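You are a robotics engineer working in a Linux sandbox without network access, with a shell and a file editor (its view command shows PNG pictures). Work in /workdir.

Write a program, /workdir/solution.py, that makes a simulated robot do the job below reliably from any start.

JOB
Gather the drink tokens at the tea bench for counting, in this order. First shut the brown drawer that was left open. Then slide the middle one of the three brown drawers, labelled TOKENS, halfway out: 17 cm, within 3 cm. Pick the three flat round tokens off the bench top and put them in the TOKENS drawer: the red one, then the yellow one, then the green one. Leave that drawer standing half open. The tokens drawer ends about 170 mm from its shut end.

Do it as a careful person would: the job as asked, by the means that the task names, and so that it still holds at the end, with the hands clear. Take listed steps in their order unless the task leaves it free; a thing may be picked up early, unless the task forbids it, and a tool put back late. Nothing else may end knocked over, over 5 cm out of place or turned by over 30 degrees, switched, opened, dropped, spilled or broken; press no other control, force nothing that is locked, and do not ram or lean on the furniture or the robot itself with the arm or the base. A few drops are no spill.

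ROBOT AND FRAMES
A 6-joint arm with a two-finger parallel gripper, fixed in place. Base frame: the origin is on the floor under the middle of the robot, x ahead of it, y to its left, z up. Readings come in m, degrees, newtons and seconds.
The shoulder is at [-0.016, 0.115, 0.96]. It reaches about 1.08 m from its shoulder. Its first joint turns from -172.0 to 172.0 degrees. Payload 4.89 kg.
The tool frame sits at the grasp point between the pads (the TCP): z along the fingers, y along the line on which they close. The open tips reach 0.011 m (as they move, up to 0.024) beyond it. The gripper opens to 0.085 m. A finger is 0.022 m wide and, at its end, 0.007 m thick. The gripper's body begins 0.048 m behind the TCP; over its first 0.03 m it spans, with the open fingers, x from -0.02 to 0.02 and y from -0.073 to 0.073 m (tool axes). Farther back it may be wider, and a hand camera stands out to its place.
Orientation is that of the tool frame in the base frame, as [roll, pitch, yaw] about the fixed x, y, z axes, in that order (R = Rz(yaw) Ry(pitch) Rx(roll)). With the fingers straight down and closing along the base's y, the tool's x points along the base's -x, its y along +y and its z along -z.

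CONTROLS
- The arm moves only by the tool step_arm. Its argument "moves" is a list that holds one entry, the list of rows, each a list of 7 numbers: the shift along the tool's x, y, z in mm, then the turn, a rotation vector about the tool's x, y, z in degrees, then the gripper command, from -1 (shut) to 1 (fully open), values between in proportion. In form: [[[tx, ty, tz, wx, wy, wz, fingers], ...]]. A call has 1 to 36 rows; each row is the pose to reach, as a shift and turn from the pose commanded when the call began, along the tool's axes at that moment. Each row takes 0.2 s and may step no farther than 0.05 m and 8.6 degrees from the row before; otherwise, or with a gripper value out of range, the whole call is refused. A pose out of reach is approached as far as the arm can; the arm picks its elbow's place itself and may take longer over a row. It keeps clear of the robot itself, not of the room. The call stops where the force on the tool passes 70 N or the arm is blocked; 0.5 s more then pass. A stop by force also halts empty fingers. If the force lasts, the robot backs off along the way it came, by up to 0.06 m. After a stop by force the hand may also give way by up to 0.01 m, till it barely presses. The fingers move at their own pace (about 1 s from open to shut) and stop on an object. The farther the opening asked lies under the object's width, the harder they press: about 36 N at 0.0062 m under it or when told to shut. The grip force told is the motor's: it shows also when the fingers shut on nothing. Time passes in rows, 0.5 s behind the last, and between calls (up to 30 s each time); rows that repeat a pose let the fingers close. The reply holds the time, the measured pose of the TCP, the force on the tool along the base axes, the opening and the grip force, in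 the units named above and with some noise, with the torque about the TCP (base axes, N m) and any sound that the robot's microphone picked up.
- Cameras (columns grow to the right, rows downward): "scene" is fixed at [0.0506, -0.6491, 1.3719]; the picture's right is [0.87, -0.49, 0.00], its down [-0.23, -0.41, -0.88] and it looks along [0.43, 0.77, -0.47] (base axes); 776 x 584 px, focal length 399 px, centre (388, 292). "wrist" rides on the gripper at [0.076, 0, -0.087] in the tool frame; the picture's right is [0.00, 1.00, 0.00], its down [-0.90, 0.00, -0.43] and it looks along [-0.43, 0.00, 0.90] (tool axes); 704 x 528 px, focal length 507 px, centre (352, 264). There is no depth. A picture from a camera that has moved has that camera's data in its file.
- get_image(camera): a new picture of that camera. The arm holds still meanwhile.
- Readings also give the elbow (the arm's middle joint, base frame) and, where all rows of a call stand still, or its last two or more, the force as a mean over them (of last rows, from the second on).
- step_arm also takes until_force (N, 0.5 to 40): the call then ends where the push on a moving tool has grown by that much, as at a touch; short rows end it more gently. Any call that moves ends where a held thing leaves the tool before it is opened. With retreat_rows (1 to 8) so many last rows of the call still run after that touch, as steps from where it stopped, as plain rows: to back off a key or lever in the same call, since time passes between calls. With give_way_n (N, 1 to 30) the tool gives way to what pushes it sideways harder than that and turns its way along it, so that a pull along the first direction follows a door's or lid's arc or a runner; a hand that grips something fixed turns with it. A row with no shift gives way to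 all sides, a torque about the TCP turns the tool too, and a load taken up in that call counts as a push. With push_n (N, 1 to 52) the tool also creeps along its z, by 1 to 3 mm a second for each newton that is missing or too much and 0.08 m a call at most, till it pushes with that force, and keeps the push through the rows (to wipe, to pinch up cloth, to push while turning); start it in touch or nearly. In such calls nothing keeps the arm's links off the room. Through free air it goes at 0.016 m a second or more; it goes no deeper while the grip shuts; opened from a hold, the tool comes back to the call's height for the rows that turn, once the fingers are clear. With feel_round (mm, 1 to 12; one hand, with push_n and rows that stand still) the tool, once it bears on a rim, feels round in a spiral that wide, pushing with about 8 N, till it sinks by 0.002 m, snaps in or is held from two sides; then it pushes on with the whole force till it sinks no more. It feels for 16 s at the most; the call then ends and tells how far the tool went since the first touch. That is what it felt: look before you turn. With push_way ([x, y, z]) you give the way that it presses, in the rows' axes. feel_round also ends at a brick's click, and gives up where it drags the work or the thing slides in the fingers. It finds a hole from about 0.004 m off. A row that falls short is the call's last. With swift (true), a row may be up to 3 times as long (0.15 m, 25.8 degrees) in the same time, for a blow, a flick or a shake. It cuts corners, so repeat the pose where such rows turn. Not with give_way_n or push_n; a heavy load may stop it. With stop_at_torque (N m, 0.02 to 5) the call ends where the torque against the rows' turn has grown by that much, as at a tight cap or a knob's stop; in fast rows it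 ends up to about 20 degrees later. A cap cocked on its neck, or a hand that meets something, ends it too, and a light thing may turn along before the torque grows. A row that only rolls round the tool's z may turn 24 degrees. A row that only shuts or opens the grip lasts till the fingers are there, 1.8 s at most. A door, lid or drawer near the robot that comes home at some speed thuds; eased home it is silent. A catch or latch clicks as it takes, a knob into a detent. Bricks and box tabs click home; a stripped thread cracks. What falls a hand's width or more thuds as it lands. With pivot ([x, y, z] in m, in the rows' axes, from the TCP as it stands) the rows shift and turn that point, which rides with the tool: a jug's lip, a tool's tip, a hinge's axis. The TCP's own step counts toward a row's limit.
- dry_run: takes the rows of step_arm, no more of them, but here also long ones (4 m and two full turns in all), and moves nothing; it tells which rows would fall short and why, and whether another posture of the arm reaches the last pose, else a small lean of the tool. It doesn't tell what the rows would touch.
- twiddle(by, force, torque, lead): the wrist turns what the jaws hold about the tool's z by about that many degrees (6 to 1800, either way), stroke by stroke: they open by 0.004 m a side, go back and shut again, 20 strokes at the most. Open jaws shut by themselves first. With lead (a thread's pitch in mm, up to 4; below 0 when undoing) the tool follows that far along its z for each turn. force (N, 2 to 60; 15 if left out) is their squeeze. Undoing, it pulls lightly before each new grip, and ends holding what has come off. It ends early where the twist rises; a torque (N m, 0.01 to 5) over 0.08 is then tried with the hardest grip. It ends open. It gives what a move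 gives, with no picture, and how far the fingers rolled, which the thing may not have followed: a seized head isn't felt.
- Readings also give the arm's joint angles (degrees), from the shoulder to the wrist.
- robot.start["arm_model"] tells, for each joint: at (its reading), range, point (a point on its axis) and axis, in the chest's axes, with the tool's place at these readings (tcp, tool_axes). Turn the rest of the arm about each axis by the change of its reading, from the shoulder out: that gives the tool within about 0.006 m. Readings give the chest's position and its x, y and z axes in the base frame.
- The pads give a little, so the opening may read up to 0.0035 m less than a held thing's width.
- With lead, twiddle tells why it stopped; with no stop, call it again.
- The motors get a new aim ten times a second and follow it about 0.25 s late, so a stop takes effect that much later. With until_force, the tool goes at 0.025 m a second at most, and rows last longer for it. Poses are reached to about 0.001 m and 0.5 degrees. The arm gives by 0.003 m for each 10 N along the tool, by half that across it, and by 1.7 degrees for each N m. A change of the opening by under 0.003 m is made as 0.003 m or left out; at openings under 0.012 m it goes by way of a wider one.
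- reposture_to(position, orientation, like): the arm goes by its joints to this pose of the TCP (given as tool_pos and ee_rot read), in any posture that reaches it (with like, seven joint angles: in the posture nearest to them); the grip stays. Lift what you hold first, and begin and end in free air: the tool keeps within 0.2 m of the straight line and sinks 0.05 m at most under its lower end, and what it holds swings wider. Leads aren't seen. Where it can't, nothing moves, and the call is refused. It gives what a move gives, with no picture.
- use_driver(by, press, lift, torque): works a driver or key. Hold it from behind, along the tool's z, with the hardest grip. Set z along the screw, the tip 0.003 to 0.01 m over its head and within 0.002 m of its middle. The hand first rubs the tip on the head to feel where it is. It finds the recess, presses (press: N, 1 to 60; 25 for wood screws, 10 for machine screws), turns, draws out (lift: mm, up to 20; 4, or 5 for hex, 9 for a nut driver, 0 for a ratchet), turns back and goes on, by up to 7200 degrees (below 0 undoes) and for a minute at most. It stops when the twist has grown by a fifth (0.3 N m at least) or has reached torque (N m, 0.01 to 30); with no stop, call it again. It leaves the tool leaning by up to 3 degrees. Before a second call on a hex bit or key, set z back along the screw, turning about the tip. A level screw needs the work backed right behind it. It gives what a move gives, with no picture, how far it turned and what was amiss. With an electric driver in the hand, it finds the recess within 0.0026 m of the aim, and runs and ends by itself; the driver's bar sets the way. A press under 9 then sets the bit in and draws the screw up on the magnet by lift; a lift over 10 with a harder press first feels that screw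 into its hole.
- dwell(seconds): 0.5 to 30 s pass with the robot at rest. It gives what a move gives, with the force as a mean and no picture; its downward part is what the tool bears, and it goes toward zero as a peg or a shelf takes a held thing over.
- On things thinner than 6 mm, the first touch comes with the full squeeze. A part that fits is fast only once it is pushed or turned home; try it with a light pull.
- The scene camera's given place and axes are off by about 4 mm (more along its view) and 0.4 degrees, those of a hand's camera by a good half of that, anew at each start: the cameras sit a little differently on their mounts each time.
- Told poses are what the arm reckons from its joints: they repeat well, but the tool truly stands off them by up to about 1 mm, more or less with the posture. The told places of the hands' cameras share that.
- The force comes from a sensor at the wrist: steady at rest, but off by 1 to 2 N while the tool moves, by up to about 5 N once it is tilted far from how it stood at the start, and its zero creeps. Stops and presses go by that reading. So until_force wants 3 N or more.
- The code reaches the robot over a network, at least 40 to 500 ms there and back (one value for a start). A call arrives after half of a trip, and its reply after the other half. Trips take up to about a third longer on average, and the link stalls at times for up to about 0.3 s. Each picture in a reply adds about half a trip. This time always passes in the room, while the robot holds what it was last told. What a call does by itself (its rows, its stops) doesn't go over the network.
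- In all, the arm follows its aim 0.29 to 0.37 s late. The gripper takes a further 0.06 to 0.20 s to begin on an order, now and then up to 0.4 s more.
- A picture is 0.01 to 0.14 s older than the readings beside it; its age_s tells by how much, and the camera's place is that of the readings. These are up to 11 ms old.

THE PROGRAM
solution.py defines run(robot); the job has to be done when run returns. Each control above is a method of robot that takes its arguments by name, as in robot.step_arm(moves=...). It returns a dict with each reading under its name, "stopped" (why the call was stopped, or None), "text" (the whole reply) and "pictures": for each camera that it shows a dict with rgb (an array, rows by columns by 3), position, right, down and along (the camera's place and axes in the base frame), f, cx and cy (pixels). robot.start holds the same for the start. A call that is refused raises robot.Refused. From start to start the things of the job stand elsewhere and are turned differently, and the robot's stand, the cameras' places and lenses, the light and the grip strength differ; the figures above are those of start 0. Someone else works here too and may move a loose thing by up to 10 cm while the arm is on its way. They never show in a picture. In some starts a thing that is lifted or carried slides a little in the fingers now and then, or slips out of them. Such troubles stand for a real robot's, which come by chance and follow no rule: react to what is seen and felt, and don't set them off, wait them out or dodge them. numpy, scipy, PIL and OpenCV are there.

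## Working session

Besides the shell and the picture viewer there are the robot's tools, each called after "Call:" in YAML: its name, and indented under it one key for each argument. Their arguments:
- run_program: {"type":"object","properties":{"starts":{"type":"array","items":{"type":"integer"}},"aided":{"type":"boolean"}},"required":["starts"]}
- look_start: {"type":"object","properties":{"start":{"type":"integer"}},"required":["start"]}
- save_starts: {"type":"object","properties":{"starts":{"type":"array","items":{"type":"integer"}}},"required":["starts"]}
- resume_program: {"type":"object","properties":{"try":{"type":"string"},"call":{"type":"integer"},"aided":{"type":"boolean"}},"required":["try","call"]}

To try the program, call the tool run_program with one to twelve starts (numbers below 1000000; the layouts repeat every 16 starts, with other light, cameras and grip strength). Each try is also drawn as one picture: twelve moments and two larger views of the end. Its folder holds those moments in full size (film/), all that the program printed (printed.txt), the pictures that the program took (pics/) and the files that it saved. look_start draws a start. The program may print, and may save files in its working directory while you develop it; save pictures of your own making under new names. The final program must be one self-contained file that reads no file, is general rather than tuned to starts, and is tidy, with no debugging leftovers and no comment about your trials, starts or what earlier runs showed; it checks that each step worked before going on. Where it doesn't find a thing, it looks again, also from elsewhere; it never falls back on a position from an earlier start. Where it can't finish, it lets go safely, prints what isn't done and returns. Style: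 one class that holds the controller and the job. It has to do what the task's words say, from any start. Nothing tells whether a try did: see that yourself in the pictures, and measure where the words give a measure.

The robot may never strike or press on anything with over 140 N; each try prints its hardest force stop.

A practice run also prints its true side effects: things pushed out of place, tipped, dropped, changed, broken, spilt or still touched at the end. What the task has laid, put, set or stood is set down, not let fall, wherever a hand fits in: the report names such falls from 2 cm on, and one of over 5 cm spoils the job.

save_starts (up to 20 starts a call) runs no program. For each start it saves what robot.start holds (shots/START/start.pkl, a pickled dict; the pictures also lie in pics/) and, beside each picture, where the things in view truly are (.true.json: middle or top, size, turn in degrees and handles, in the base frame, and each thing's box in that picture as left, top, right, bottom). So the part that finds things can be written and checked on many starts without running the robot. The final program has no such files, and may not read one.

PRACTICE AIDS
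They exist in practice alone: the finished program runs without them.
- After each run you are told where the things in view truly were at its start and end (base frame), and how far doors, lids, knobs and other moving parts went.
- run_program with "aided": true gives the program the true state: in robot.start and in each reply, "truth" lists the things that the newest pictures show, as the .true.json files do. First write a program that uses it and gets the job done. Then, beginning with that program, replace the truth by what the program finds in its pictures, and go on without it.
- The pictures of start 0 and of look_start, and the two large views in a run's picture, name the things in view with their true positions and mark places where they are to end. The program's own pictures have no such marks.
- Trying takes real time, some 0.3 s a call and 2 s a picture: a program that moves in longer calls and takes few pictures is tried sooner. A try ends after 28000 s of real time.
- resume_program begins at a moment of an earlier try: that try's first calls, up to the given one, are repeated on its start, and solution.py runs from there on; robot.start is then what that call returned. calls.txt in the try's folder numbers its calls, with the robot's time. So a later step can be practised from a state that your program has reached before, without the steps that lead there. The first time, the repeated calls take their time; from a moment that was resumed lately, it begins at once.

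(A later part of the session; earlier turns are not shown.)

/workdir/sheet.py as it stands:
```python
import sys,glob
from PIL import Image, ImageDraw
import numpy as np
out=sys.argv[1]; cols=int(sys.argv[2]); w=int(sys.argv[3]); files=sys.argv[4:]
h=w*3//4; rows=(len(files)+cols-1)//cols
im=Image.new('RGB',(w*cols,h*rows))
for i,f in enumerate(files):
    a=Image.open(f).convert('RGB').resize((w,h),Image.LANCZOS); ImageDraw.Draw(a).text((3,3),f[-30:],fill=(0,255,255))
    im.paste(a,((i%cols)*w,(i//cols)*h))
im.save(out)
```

Call:
run_program:
  starts: [100,101,102,103,104,105,106,107,108,109,110,111]

```text
start 100: the program ran to its end; ended at 276 s after 163 calls; force stops 0; side effects: none; picture: runs/045_start100/film.png
truly, at the start (base frame, m): spoons drawer middle [0.728, 0.221, 0.764], slid to 0.15 (shut 0.0, open 0.336); tokens drawer middle [0.878, -0.23, 0.764], slid to 0.0 (shut 0.0, open 0.336); drink token middle [0.825, -0.034, 0.922], turned -137.0 degrees; drink token middle [0.766, -0.23, 0.922], turned 175.0 degrees; drink token middle [0.801, -0.45, 0.922], turned -104.0 degrees
truly, at the end (base frame, m): spoons drawer middle [0.878, 0.221, 0.764], slid to 0.0 (shut 0.0, open 0.336); tokens drawer middle [0.69, -0.23, 0.764], slid to 0.1886 (shut 0.0, open 0.336); drink token middle [0.603, -0.131, 0.727], turned -71.0 degrees; inside of the tokens drawer top [0.735, -0.23, 0.725], turned 0.0 degrees; drink token middle [0.605, -0.187, 0.727], turned -126.0 degrees; drink token middle [0.603, -0.305, 0.727], turned -3.0 degrees; drink token middle [0.633, -0.221, 0.727], turned 1.0 degrees; drink token middle [0.632, -0.26, 0.727], turned -102.0 degrees; drink token middle [0.679, -0.221, 0.727], turned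 -106.0 degrees; drink token middle [0.678, -0.263, 0.727], turned 139.0 degrees; drink token middle [0.636, -0.153, 0.727], turned -178.0 degrees; drink token middle [0.633, -0.328, 0.727], turned -54.0 degrees; drink token middle [0.676, -0.15, 0.727], turned 146.0 degrees; drink token middle [0.718, -0.216, 0.727], turned -119.0 degrees; drink token middle [0.718, -0.261, 0.727], turned 174.0 degrees; drink token middle [0.675, -0.327, 0.727], turned -104.0 degrees
truly, parts that move: spoons drawer slides from 0 (shut) to 336 (open) mm: 150 at the start, -0 to 150.1 on the way, 0 at the end; tokens drawer slides from 0 (shut) to 336 (open) mm: 0 at the start, 0 to 188.7 on the way, 188.6 at the end; coffee cupboard door turns from 0 (shut) to 110 (open) degrees: 0 at the start, 0 to 0 on the way, 0 at the end; tea cupboard door turns from 0 (shut) to 110 (open) degrees: 0 at the start, 0 to 0 on the way, 0 at the end; matches drawer slides from 0 (shut) to 336 (open) mm: 0 at the start, 0 to 0 on the way, 0 at the end
Done. The TOKENS drawer stands 188 mm open.

start 101: the program ran to its end; ended at 279 s after 164 calls; force stops 0; side effects: none; picture: runs/045_start101/film.png
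truly, at the start (base frame, m): spoons drawer middle [0.678, 0.271, 0.764], slid to 0.15 (shut 0.0, open 0.336); tokens drawer middle [0.828, -0.18, 0.764], slid to 0.0 (shut 0.0, open 0.336); drink token middle [0.764, 0.002, 0.922], turned 79.0 degrees; drink token middle [0.685, -0.18, 0.922], turned -8.0 degrees; drink token middle [0.674, -0.365, 0.922], turned 50.0 degrees
truly, at the end (base frame, m): spoons drawer middle [0.828, 0.271, 0.764], slid to 0.0 (shut 0.0, open 0.336); tokens drawer middle [0.641, -0.18, 0.764], slid to 0.1869 (shut 0.0, open 0.336); drink token middle [0.552, -0.15, 0.727], turned 145.0 degrees; inside of the tokens drawer top [0.687, -0.18, 0.725], turned 0.0 degrees; drink token middle [0.55, -0.085, 0.727], turned 71.0 degrees; drink token middle [0.552, -0.26, 0.727], turned 145.0 degrees; drink token middle [0.585, -0.171, 0.727], turned 1.0 degrees; drink token middle [0.584, -0.21, 0.727], turned -102.0 degrees; drink token middle [0.63, -0.171, 0.727], turned -106.0 degrees; drink token middle [0.63, -0.213, 0.727], turned 139.0 degrees; drink token middle [0.586, -0.102, 0.727], turned -178.0 degrees; drink token middle [0.586, -0.279, 0.727], turned -54.0 degrees; drink token middle [0.628, -0.1, 0.727], turned 146.0 degrees; drink token middle [0.67, -0.166, 0.727], turned -119.0 degrees; drink token middle [0.67, -0.211, 0.727], turned 174.0 degrees; drink token middle [0.627, -0.277, 0.727], turned -104.0 degrees
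truly, parts that move: spoons drawer slides from 0 (shut) to 336 (open) mm: 150 at the start, -0 to 150.3 on the way, 0 at the end; tokens drawer slides from 0 (shut) to 336 (open) mm: 0 at the start, 0 to 187 on the way, 186.9 at the end; coffee cupboard door turns from 0 (shut) to 110 (open) degrees: 0 at the start, 0 to 0 on the way, 0 at the end; tea cupboard door turns from 0 (shut) to 110 (open) degrees: 0 at the start, 0 to 0 on the way, 0 at the end; matches drawer slides from 0 (shut) to 336 (open) mm: 0 at the start, 0 to 0 on the way, 0 at the end
Done. The TOKENS drawer stands 186 mm open.

start 102: the program ran to its end; ended at 274 s after 170 calls; force stops 0; side effects: none; picture: runs/045_start102/film.png
truly, at the start (base frame, m): spoons drawer middle [0.778, 0.321, 0.764], slid to 0.15 (shut 0.0, open 0.336); tokens drawer middle [0.928, -0.13, 0.764], slid to 0.0 (shut 0.0, open 0.336); drink token middle [0.778, 0.024, 0.922], turned -147.0 degrees; drink token middle [0.834, -0.086, 0.922], turned 57.0 degrees; drink token middle [0.865, -0.297, 0.922], turned -67.0 degrees
truly, at the end (base frame, m): spoons drawer middle [0.928, 0.321, 0.764], slid to 0.0 (shut 0.0, open 0.336); tokens drawer middle [0.741, -0.13, 0.764], slid to 0.187 (shut 0.0, open 0.336); drink token middle [0.656, -0.085, 0.727], turned -107.0 degrees; inside of the tokens drawer top [0.786, -0.13, 0.725], turned 0.0 degrees; drink token middle [0.654, -0.03, 0.727], turned 126.0 degrees; drink token middle [0.656, -0.2, 0.727], turned 17.0 degrees; drink token middle [0.685, -0.121, 0.727], turned 1.0 degrees; drink token middle [0.684, -0.16, 0.727], turned -102.0 degrees; drink token middle [0.73, -0.121, 0.727], turned -106.0 degrees;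 drink token middle [0.73, -0.163, 0.727], turned 139.0 degrees; drink token middle [0.687, -0.053, 0.727], turned -178.0 degrees; drink token middle [0.684, -0.227, 0.727], turned -54.0 degrees; drink token middle [0.728, -0.05, 0.727], turned 146.0 degrees; drink token middle [0.77, -0.116, 0.727], turned -119.0 degrees; drink token middle [0.77, -0.161, 0.727], turned 174.0 degrees; drink token middle [0.727, -0.227, 0.727], turned -104.0 degrees
truly, parts that move: spoons drawer slides from 0 (shut) to 336 (open) mm: 150 at the start, 0 to 150 on the way, 0 at the end; tokens drawer slides from 0 (shut) to 336 (open) mm: 0 at the start, 0 to 187.3 on the way, 187 at the end; coffee cupboard door turns from 0 (shut) to 110 (open) degrees: 0 at the start, 0 to 0 on the way, 0 at the end; tea cupboard door turns from 0 (shut) to 110 (open) degrees: 0 at the start, 0 to 0 on the way, 0 at the end; matches drawer slides from 0 (shut) to 336 (open) mm: 0 at the start, 0 to 0 on the way, 0 at the end
Done. The TOKENS drawer stands 187 mm open.

start 103: the program ran to its end; ended at 304 s after 171 calls; force stops 0; side effects: none; picture: runs/045_start103/film.png
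truly, at the start (base frame, m): spoons drawer middle [0.678, 0.271, 0.764], slid to 0.15 (shut 0.0, open 0.336); tokens drawer middle [0.828, -0.18, 0.764], slid to 0.0 (shut 0.0, open 0.336); drink token middle [0.694, 0.004, 0.922], turned 50.0 degrees; drink token middle [0.758, -0.128, 0.922], turned 40.0 degrees; drink token middle [0.707, -0.303, 0.922], turned 86.0 degrees
truly, at the end (base frame, m): spoons drawer middle [0.828, 0.271, 0.764], slid to 0.0 (shut 0.0, open 0.336); tokens drawer middle [0.639, -0.18, 0.764], slid to 0.1886 (shut 0.0, open 0.336); drink token middle [0.543, -0.103, 0.727], turned -157.0 degrees; inside of the tokens drawer top [0.685, -0.18, 0.725], turned 0.0 degrees; drink token middle [0.553, -0.255, 0.727], turned 127.0 degrees; drink token middle [0.553, -0.069, 0.727], turned -179.0 degrees; drink token middle [0.583, -0.171, 0.727], turned 1.0 degrees; drink token middle [0.582, -0.21, 0.727], turned -102.0 degrees; drink token middle [0.629, -0.171, 0.727], turned -106.0 degrees; drink token middle [0.628, -0.213, 0.727], turned 139.0 degrees; drink token middle [0.588, -0.105, 0.727], turned -178.0 degrees; drink token middle [0.583, -0.277, 0.727], turned -54.0 degrees; drink token middle [0.626, -0.1, 0.727], turned 146.0 degrees; drink token middle [0.668, -0.166, 0.727], turned -119.0 degrees; drink token middle [0.668, -0.211, 0.727], turned 174.0 degrees; drink token middle [0.625, -0.277, 0.727], turned -104.0 degrees
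truly, parts that move: spoons drawer slides from 0 (shut) to 336 (open) mm: 150 at the start, -0 to 150.3 on the way, 0 at the end; tokens drawer slides from 0 (shut) to 336 (open) mm: 0 at the start, 0 to 188.8 on the way, 188.6 at the end; coffee cupboard door turns from 0 (shut) to 110 (open) degrees: 0 at the start, 0 to 0 on the way, 0 at the end; tea cupboard door turns from 0 (shut) to 110 (open) degrees: 0 at the start, 0 to 0 on the way, 0 at the end; matches drawer slides from 0 (shut) to 336 (open) mm: 0 at the start, 0 to 0 on the way, 0 at the end
Done. The TOKENS drawer stands 188 mm open.

start 104: the program ran to its end; ended at 309 s after 164 calls; force stops 0; side effects: none; picture: runs/045_start104/film.png
truly, at the start (base frame, m): spoons drawer middle [0.728, 0.221, 0.764], slid to 0.15 (shut 0.0, open 0.336); tokens drawer middle [0.878, -0.23, 0.764], slid to 0.0 (shut 0.0, open 0.336); drink token middle [0.782, -0.089, 0.922], turned 46.0 degrees; drink token middle [0.787, -0.182, 0.922], turned 130.0 degrees; drink token middle [0.832, -0.418, 0.922], turned 88.0 degrees
truly, at the end (base frame, m): spoons drawer middle [0.878, 0.221, 0.764], slid to -0.0 (shut 0.0, open 0.336); tokens drawer middle [0.691, -0.23, 0.764], slid to 0.1873 (shut 0.0, open 0.336); drink token middle [0.592, -0.144, 0.727], turned 177.0 degrees; inside of the tokens drawer top [0.736, -0.23, 0.725], turned 0.0 degrees; drink token middle [0.589, -0.301, 0.727], turned -143.0 degrees; drink token middle [0.595, -0.203, 0.727], turned -164.0 degrees; drink token middle [0.635, -0.221, 0.727], turned 1.0 degrees; drink token middle [0.633, -0.26, 0.727], turned -102.0 degrees; drink token middle [0.68, -0.221, 0.727], turned -106.0 degrees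; drink token middle [0.679, -0.263, 0.727], turned 139.0 degrees; drink token middle [0.635, -0.152, 0.727], turned -178.0 degrees; drink token middle [0.634, -0.327, 0.727], turned -54.0 degrees; drink token middle [0.677, -0.15, 0.727], turned 146.0 degrees; drink token middle [0.719, -0.216, 0.727], turned -119.0 degrees; drink token middle [0.72, -0.261, 0.727], turned 174.0 degrees; drink token middle [0.676, -0.327, 0.727], turned -104.0 degrees
truly, parts that move: spoons drawer slides from 0 (shut) to 336 (open) mm: 150 at the start, -0 to 150 on the way, -0 at the end; tokens drawer slides from 0 (shut) to 336 (open) mm: 0 at the start, 0 to 187.6 on the way, 187.3 at the end; coffee cupboard door turns from 0 (shut) to 110 (open) degrees: 0 at the start, 0 to 0 on the way, 0 at the end; tea cupboard door turns from 0 (shut) to 110 (open) degrees: 0 at the start, 0 to 0 on the way, 0 at the end; matches drawer slides from 0 (shut) to 336 (open) mm: 0 at the start, 0 to 0 on the way, 0 at the end
Done. The TOKENS drawer stands 187 mm open.

start 105: the program ran to its end; ended at 312 s after 174 calls; force stops 0; side effects: none; picture: runs/045_start105/film.png
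truly, at the start (base frame, m): spoons drawer middle [0.778, 0.271, 0.764], slid to 0.15 (shut 0.0, open 0.336); tokens drawer middle [0.928, -0.18, 0.764], slid to 0.0 (shut 0.0, open 0.336); drink token middle [0.792, -0.014, 0.922], turned 148.0 degrees; drink token middle [0.896, -0.159, 0.922], turned -30.0 degrees; drink token middle [0.826, -0.341, 0.922], turned -180.0 degrees; teaspoon middle [0.755, 0.119, 0.729], turned -1.0 degrees; teaspoon middle [0.756, 0.164, 0.729], turned 4.0 degrees; teaspoon middle [0.753, 0.205, 0.729], turned -3.0 degrees
truly, at the end (base frame, m): spoons drawer middle [0.928, 0.271, 0.764], slid to -0.0 (shut 0.0, open 0.336); tokens drawer middle [0.741, -0.18, 0.764], slid to 0.1875 (shut 0.0, open 0.336); drink token middle [0.653, -0.083, 0.727], turned -148.0 degrees; inside of the tokens drawer top [0.786, -0.18, 0.725], turned 0.0 degrees; drink token middle [0.672, -0.154, 0.73], turned 50.0 degrees; drink token middle [0.652, -0.252, 0.727], turned -91.0 degrees; drink token middle [0.684, -0.171, 0.727], turned 0.0 degrees; drink token middle [0.683, -0.21, 0.727], turned -102.0 degrees; drink token middle [0.73, -0.171, 0.727], turned -106.0 degrees; drink token middle [0.729, -0.213, 0.727], turned 139.0 degrees; drink token middle [0.686, -0.103, 0.727], turned -178.0 degrees; drink token middle [0.683, -0.277, 0.727], turned -54.0 degrees; drink token middle [0.727, -0.1, 0.727], turned 146.0 degrees; drink token middle [0.769, -0.166, 0.727], turned -119.0 degrees; drink token middle [0.769, -0.211, 0.727], turned 174.0 degrees; drink token middle [0.726, -0.277, 0.727], turned -104.0 degrees
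truly, parts that move: spoons drawer slides from 0 (shut) to 336 (open) mm: 150 at the start, -0 to 150 on the way, -0 at the end; tokens drawer slides from 0 (shut) to 336 (open) mm: 0 at the start, 0 to 187.8 on the way, 187.5 at the end; coffee cupboard door turns from 0 (shut) to 110 (open) degrees: 0 at the start, 0 to 0 on the way, 0 at the end; tea cupboard door turns from 0 (shut) to 110 (open) degrees: 0 at the start, 0 to 0 on the way, 0 at the end; matches drawer slides from 0 (shut) to 336 (open) mm: 0 at the start, 0 to 0 on the way, 0 at the end
Done. The TOKENS drawer stands 187 mm open.

start 106: the program ran to its end; ended at 315 s after 163 calls; force stops 0; side effects: none; picture: runs/045_start106/film.png
truly, at the start (base frame, m): spoons drawer middle [0.728, 0.271, 0.764], slid to 0.15 (shut 0.0, open 0.336); tokens drawer middle [0.878, -0.18, 0.764], slid to 0.0 (shut 0.0, open 0.336); drink token middle [0.781, -0.008, 0.922], turned 177.0 degrees; drink token middle [0.796, -0.142, 0.922], turned -104.0 degrees; drink token middle [0.821, -0.373, 0.922], turned 29.0 degrees
truly, at the end (base frame, m): spoons drawer middle [0.878, 0.271, 0.764], slid to 0.0 (shut 0.0, open 0.336); tokens drawer middle [0.689, -0.18, 0.764], slid to 0.1888 (shut 0.0, open 0.336); drink token middle [0.608, -0.139, 0.727], turned -144.0 degrees; inside of the tokens drawer top [0.735, -0.18, 0.725], turned 0.0 degrees; drink token middle [0.6, -0.091, 0.727], turned -21.0 degrees; drink token middle [0.602, -0.258, 0.727], turned 126.0 degrees; drink token middle [0.634, -0.171, 0.727], turned 1.0 degrees; drink token middle [0.632, -0.21, 0.727], turned -102.0 degrees; drink token middle [0.678, -0.171, 0.727], turned -106.0 degrees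; drink token middle [0.678, -0.213, 0.727], turned 139.0 degrees; drink token middle [0.637, -0.104, 0.727], turned -178.0 degrees; drink token middle [0.676, -0.1, 0.727], turned 146.0 degrees; drink token middle [0.634, -0.278, 0.727], turned -54.0 degrees; drink token middle [0.718, -0.166, 0.727], turned -119.0 degrees; drink token middle [0.718, -0.211, 0.727], turned 174.0 degrees; drink token middle [0.675, -0.277, 0.727], turned -104.0 degrees
truly, parts that move: spoons drawer slides from 0 (shut) to 336 (open) mm: 150 at the start, -0 to 150.7 on the way, 0 at the end; tokens drawer slides from 0 (shut) to 336 (open) mm: 0 at the start, 0 to 189.1 on the way, 188.8 at the end; coffee cupboard door turns from 0 (shut) to 110 (open) degrees: 0 at the start, 0 to 0 on the way, 0 at the end; tea cupboard door turns from 0 (shut) to 110 (open) degrees: 0 at the start, 0 to 0 on the way, 0 at the end; matches drawer slides from 0 (shut) to 336 (open) mm: 0 at the start, 0 to 0 on the way, 0 at the end
Done. The TOKENS drawer stands 188 mm open.

start 107: the program ran to its end; ended at 303 s after 163 calls; force stops 0; side effects: none; picture: runs/045_start107/film.png
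truly, at the start (base frame, m): spoons drawer middle [0.778, 0.271, 0.764], slid to 0.15 (shut 0.0, open 0.336); tokens drawer middle [0.928, -0.18, 0.764], slid to 0.0 (shut 0.0, open 0.336); drink token middle [0.841, 0.016, 0.922], turned -25.0 degrees; drink token middle [0.84, -0.19, 0.922], turned -119.0 degrees; drink token middle [0.771, -0.349, 0.922], turned 107.0 degrees
truly, at the end (base frame, m): spoons drawer middle [0.928, 0.271, 0.764], slid to 0.0 (shut 0.0, open 0.336); tokens drawer middle [0.74, -0.18, 0.764], slid to 0.1879 (shut 0.0, open 0.336); drink token middle [0.643, -0.094, 0.727], turned 35.0 degrees; inside of the tokens drawer top [0.785, -0.18, 0.725], turned 0.0 degrees; drink token middle [0.651, -0.261, 0.727], turned -39.0 degrees; drink token middle [0.653, -0.157, 0.727], turned -161.0 degrees; drink token middle [0.688, -0.174, 0.727], turned 1.0 degrees; drink token middle [0.683, -0.21, 0.727], turned -102.0 degrees; drink token middle [0.729, -0.171, 0.727], turned -106.0 degrees; drink token middle [0.729, -0.213, 0.727], turned 139.0 degrees; drink token middle [0.69, -0.106, 0.727], turned -178.0 degrees; drink token middle [0.684, -0.278, 0.727], turned -54.0 degrees; drink token middle [0.727, -0.1, 0.727], turned 146.0 degrees; drink token middle [0.769, -0.166, 0.727], turned -119.0 degrees; drink token middle [0.769, -0.211, 0.727], turned 174.0 degrees; drink token middle [0.726, -0.277, 0.727], turned -104.0 degrees
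truly, parts that move: spoons drawer slides from 0 (shut) to 336 (open) mm: 150 at the start, -0 to 150.9 on the way, 0 at the end; tokens drawer slides from 0 (shut) to 336 (open) mm: 0 at the start, 0 to 188.2 on the way, 187.9 at the end; coffee cupboard door turns from 0 (shut) to 110 (open) degrees: 0 at the start, 0 to 0 on the way, 0 at the end; tea cupboard door turns from 0 (shut) to 110 (open) degrees: 0 at the start, 0 to 0 on the way, 0 at the end; matches drawer slides from 0 (shut) to 336 (open) mm: 0 at the start, 0 to 0 on the way, 0 at the end
Done. The TOKENS drawer stands 188 mm open.

start 108: the program ran to its end; ended at 312 s after 176 calls; force stops 0; side effects: none; picture: runs/045_start108/film.png
truly, at the start (base frame, m): spoons drawer middle [0.778, 0.221, 0.764], slid to 0.15 (shut 0.0, open 0.336); tokens drawer middle [0.928, -0.23, 0.764], slid to 0.0 (shut 0.0, open 0.336); drink token middle [0.838, -0.081, 0.922], turned -168.0 degrees; drink token middle [0.807, -0.234, 0.922], turned -176.0 degrees; drink token middle [0.786, -0.382, 0.922], turned -16.0 degrees
truly, at the end (base frame, m): spoons drawer middle [0.928, 0.221, 0.764], slid to -0.0 (shut 0.0, open 0.336); tokens drawer middle [0.741, -0.23, 0.764], slid to 0.1873 (shut 0.0, open 0.336); drink token middle [0.653, -0.198, 0.727], turned -76.0 degrees; inside of the tokens drawer top [0.786, -0.23, 0.725], turned 0.0 degrees; drink token middle [0.646, -0.142, 0.727], turned -60.0 degrees; drink token middle [0.652, -0.307, 0.727], turned 91.0 degrees; drink token middle [0.685, -0.221, 0.727], turned 1.0 degrees; drink token middle [0.683, -0.26, 0.727], turned -102.0 degrees; drink token middle [0.73, -0.221, 0.727], turned -106.0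 degrees; drink token middle [0.729, -0.263, 0.727], turned 139.0 degrees; drink token middle [0.687, -0.154, 0.727], turned -178.0 degrees; drink token middle [0.727, -0.15, 0.727], turned 146.0 degrees; drink token middle [0.685, -0.328, 0.727], turned -54.0 degrees; drink token middle [0.769, -0.216, 0.727], turned -119.0 degrees; drink token middle [0.77, -0.261, 0.727], turned 174.0 degrees; drink token middle [0.726, -0.327, 0.727], turned -104.0 degrees
truly, parts that move: spoons drawer slides from 0 (shut) to 336 (open) mm: 150 at the start, -0 to 150 on the way, -0 at the end; tokens drawer slides from 0 (shut) to 336 (open) mm: 0 at the start, 0 to 187.4 on the way, 187.3 at the end; coffee cupboard door turns from 0 (shut) to 110 (open) degrees: 0 at the start, 0 to 0 on the way, 0 at the end; tea cupboard door turns from 0 (shut) to 110 (open) degrees: 0 at the start, 0 to 0 on the way, 0 at the end; matches drawer slides from 0 (shut) to 336 (open) mm: 0 at the start, 0 to 0 on the way, 0 at the end
Done. The TOKENS drawer stands 187 mm open.

start 109: the program ran to its end; ended at 389 s after 203 calls; force stops 0; side effects: none; picture: runs/045_start109/film.png
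truly, at the start (base frame, m): spoons drawer middle [0.728, 0.271, 0.764], slid to 0.15 (shut 0.0, open 0.336); tokens drawer middle [0.878, -0.18, 0.764], slid to 0.0 (shut 0.0, open 0.336); drink token middle [0.817, 0.085, 0.922], turned 138.0 degrees; drink token middle [0.718, -0.126, 0.922], turned 140.0 degrees; drink token middle [0.79, -0.306, 0.922], turned 169.0 degrees
truly, at the end (base frame, m): spoons drawer middle [0.878, 0.271, 0.764], slid to 0.0 (shut 0.0, open 0.336); tokens drawer middle [0.69, -0.18, 0.764], slid to 0.1884 (shut 0.0, open 0.336); drink token middle [0.604, -0.09, 0.727], turned -108.0 degrees; inside of the tokens drawer top [0.735, -0.18, 0.725], turned 0.0 degrees; drink token middle [0.603, -0.154, 0.727], turned -52.0 degrees; drink token middle [0.602, -0.257, 0.727], turned -109.0 degrees; drink token middle [0.637, -0.173, 0.727], turned 1.0 degrees; drink token middle [0.632, -0.21, 0.727], turned -102.0 degrees; drink token middle [0.679, -0.171, 0.727], turned -106.0 degrees; drink token middle [0.678, -0.213, 0.727], turned 139.0 degrees; drink token middle [0.639, -0.106, 0.727], turned -178.0 degrees; drink token middle [0.633, -0.277, 0.727], turned -54.0 degrees; drink token middle [0.676, -0.1, 0.727], turned 146.0 degrees; drink token middle [0.718, -0.166, 0.727], turned -119.0 degrees; drink token middle [0.719, -0.211, 0.727], turned 174.0 degrees; drink token middle [0.675, -0.277, 0.727], turned -104.0 degrees
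truly, parts that move: spoons drawer slides from 0 (shut) to 336 (open) mm: 150 at the start, -0 to 151.7 on the way, 0 at the end; tokens drawer slides from 0 (shut) to 336 (open) mm: 0 at the start, 0 to 188.8 on the way, 188.4 at the end; coffee cupboard door turns from 0 (shut) to 110 (open) degrees: 0 at the start, 0 to 0 on the way, 0 at the end; tea cupboard door turns from 0 (shut) to 110 (open) degrees: 0 at the start, 0 to 0 on the way, 0 at the end; matches drawer slides from 0 (shut) to 336 (open) mm: 0 at the start, 0 to 0 on the way, 0 at the end
The red token was lost from the fingers; looking for it again.
The yellow token was lost from the fingers; looking for it again.
Done. The TOKENS drawer stands 188 mm open.

start 110: the program ran to its end; ended at 288 s after 167 calls; force stops 0; side effects: none; picture: runs/045_start110/film.png
truly, at the start (base frame, m): spoons drawer middle [0.778, 0.271, 0.764], slid to 0.15 (shut 0.0, open 0.336); tokens drawer middle [0.928, -0.18, 0.764], slid to 0.0 (shut 0.0, open 0.336); drink token middle [0.835, 0.063, 0.922], turned 6.0 degrees; drink token middle [0.81, -0.123, 0.922], turned -64.0 degrees; drink token middle [0.786, -0.323, 0.922], turned 33.0 degrees
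truly, at the end (base frame, m): spoons drawer middle [0.928, 0.271, 0.764], slid to 0.0 (shut 0.0, open 0.336); tokens drawer middle [0.741, -0.18, 0.764], slid to 0.187 (shut 0.0, open 0.336); drink token middle [0.649, -0.088, 0.727], turned 72.0 degrees; inside of the tokens drawer top [0.786, -0.18, 0.725], turned 0.0 degrees; drink token middle [0.667, -0.149, 0.729], turned 129.0 degrees; drink token middle [0.65, -0.259, 0.727], turned 130.0 degrees; drink token middle [0.686, -0.172, 0.727], turned -1.0 degrees; drink token middle [0.684, -0.21, 0.727], turned -102.0 degrees; drink token middle [0.73, -0.171, 0.727], turned -106.0 degrees; drink token middle [0.73, -0.213, 0.727], turned 139.0 degrees; drink token middle [0.688, -0.104, 0.727], turned -178.0 degrees; drink token middle [0.684, -0.277, 0.727], turned -54.0 degrees; drink token middle [0.728, -0.1, 0.727], turned 146.0 degrees; drink token middle [0.769, -0.166, 0.727], turned -119.0 degrees; drink token middle [0.77, -0.211, 0.727], turned 174.0 degrees; drink token middle [0.727, -0.277, 0.727], turned -104.0 degrees
truly, parts that move: spoons drawer slides from 0 (shut) to 336 (open) mm: 150 at the start, -0 to 150.2 on the way, 0 at the end; tokens drawer slides from 0 (shut) to 336 (open) mm: 0 at the start, 0 to 187.4 on the way, 187 at the end; coffee cupboard door turns from 0 (shut) to 110 (open) degrees: 0 at the start, 0 to 0 on the way, 0 at the end; tea cupboard door turns from 0 (shut) to 110 (open) degrees: 0 at the start, 0 to 0 on the way, 0 at the end; matches drawer slides from 0 (shut) to 336 (open) mm: 0 at the start, 0 to 0 on the way, 0 at the end
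Done. The TOKENS drawer stands 187 mm open.

start 111: the program ran to its end; ended at 301 s after 181 calls; force stops 0; side effects: none; picture: runs/045_start111/film.png
truly, at the start (base frame, m): spoons drawer middle [0.778, 0.321, 0.764], slid to 0.15 (shut 0.0, open 0.336); tokens drawer middle [0.928, -0.13, 0.764], slid to 0.0 (shut 0.0, open 0.336); drink token middle [0.783, 0.103, 0.922], turned 86.0 degrees; drink token middle [0.768, -0.127, 0.922], turned -121.0 degrees; drink token middle [0.881, -0.25, 0.922], turned -94.0 degrees
truly, at the end (base frame, m): spoons drawer middle [0.928, 0.321, 0.764], slid to -0.0 (shut 0.0, open 0.336); tokens drawer middle [0.741, -0.13, 0.764], slid to 0.1871 (shut 0.0, open 0.336); drink token middle [0.651, -0.025, 0.727], turned 126.0 degrees; inside of the tokens drawer top [0.786, -0.13, 0.725], turned 0.0 degrees; drink token middle [0.652, -0.095, 0.727], turned -57.0 degrees; drink token middle [0.653, -0.202, 0.727], turned 35.0 degrees; drink token middle [0.685, -0.121, 0.727], turned 1.0 degrees; drink token middle [0.683, -0.16, 0.727], turned -102.0 degrees; drink token middle [0.73, -0.121, 0.727], turned -106.0 degrees; drink token middle [0.73, -0.163, 0.727], turned 139.0 degrees; drink token middle [0.686, -0.052, 0.727], turned -178.0 degrees; drink token middle [0.684, -0.227, 0.727], turned -54.0 degrees; drink token middle [0.727, -0.05, 0.727], turned 146.0 degrees; drink token middle [0.769, -0.116, 0.727], turned -119.0 degrees; drink token middle [0.77, -0.161, 0.727], turned 174.0 degrees; drink token middle [0.726, -0.227, 0.727], turned -104.0 degrees
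truly, parts that move: spoons drawer slides from 0 (shut) to 336 (open) mm: 150 at the start, -0 to 150 on the way, -0 at the end; tokens drawer slides from 0 (shut) to 336 (open) mm: 0 at the start, 0 to 187.3 on the way, 187.1 at the end; coffee cupboard door turns from 0 (shut) to 110 (open) degrees: 0 at the start, 0 to 0 on the way, 0 at the end; tea cupboard door turns from 0 (shut) to 110 (open) degrees: 0 at the start, 0 to 0 on the way, 0 at the end; matches drawer slides from 0 (shut) to 336 (open) mm: 0 at the start, 0 to 0 on the way, 0 at the end
The green token was lost from the fingers; looking for it again.
Done. The TOKENS drawer stands 187 mm open.
```

```bash
cd /workdir && cmp main.py solution.py && echo "solution.py is the clean file" && python3 sheet.py end_b.png 6 310 $(for d in runs/044_start* runs/045_start*; do ls $d/film/11_*; done)
```

```text
solution.py is the clean file
```

View /workdir/end_b.png

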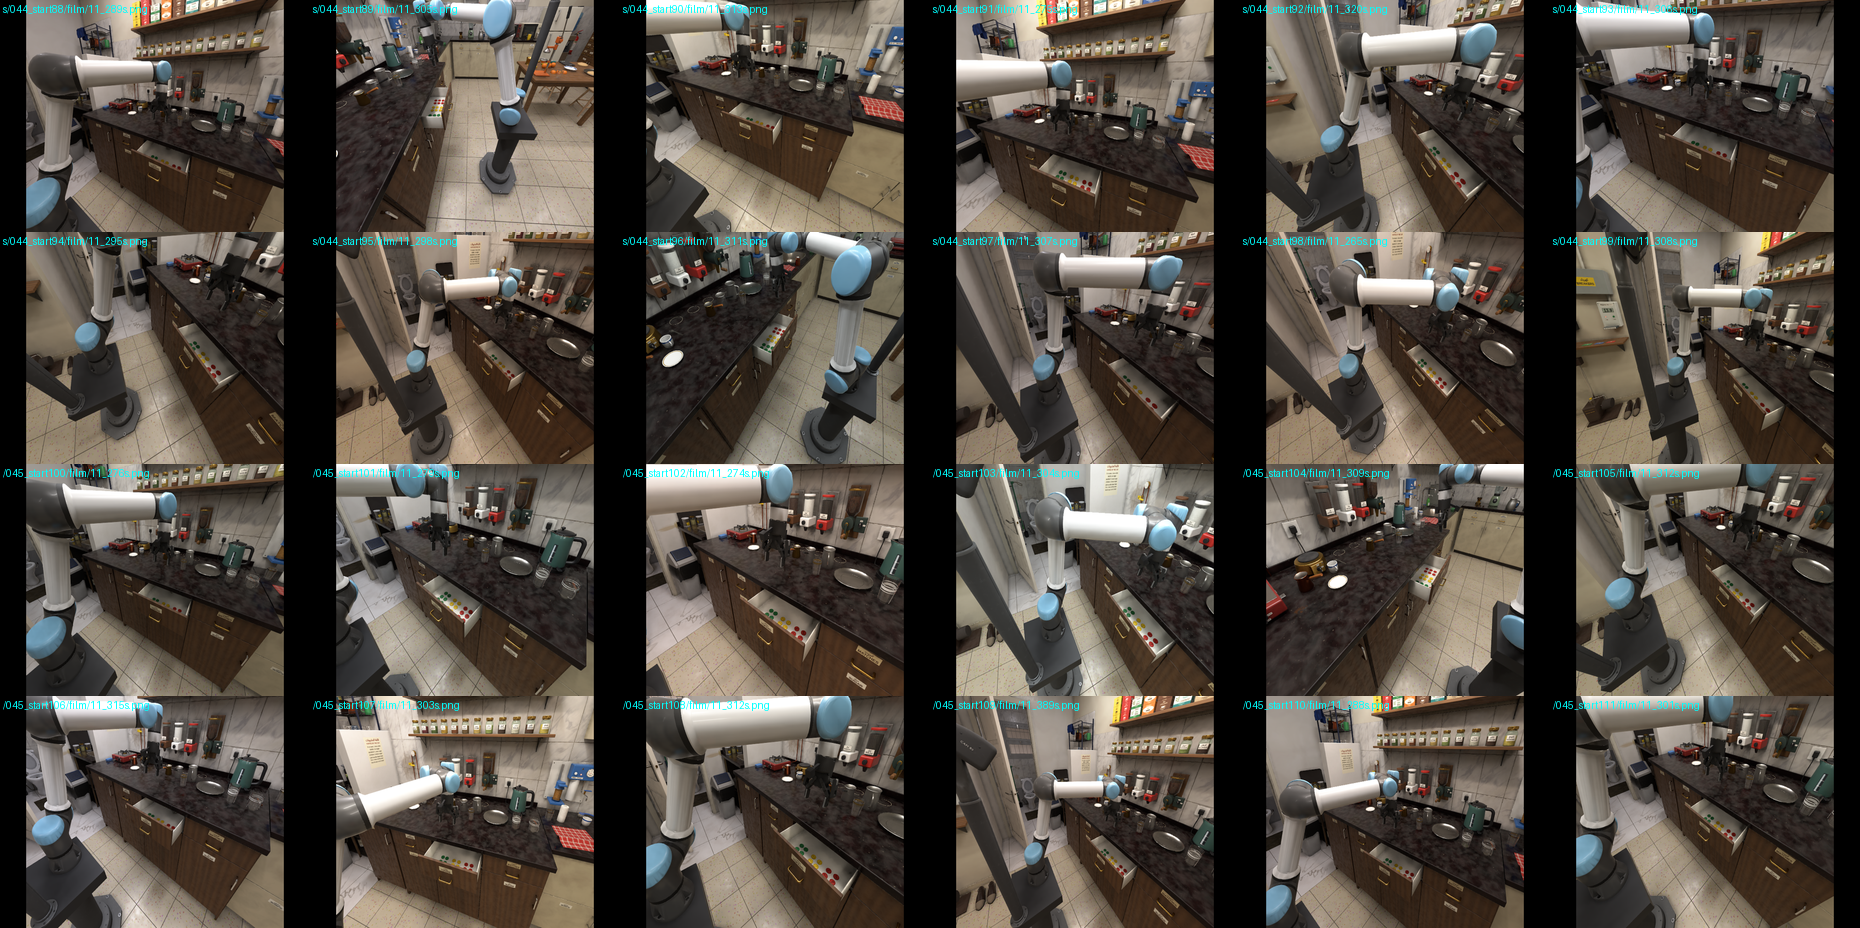

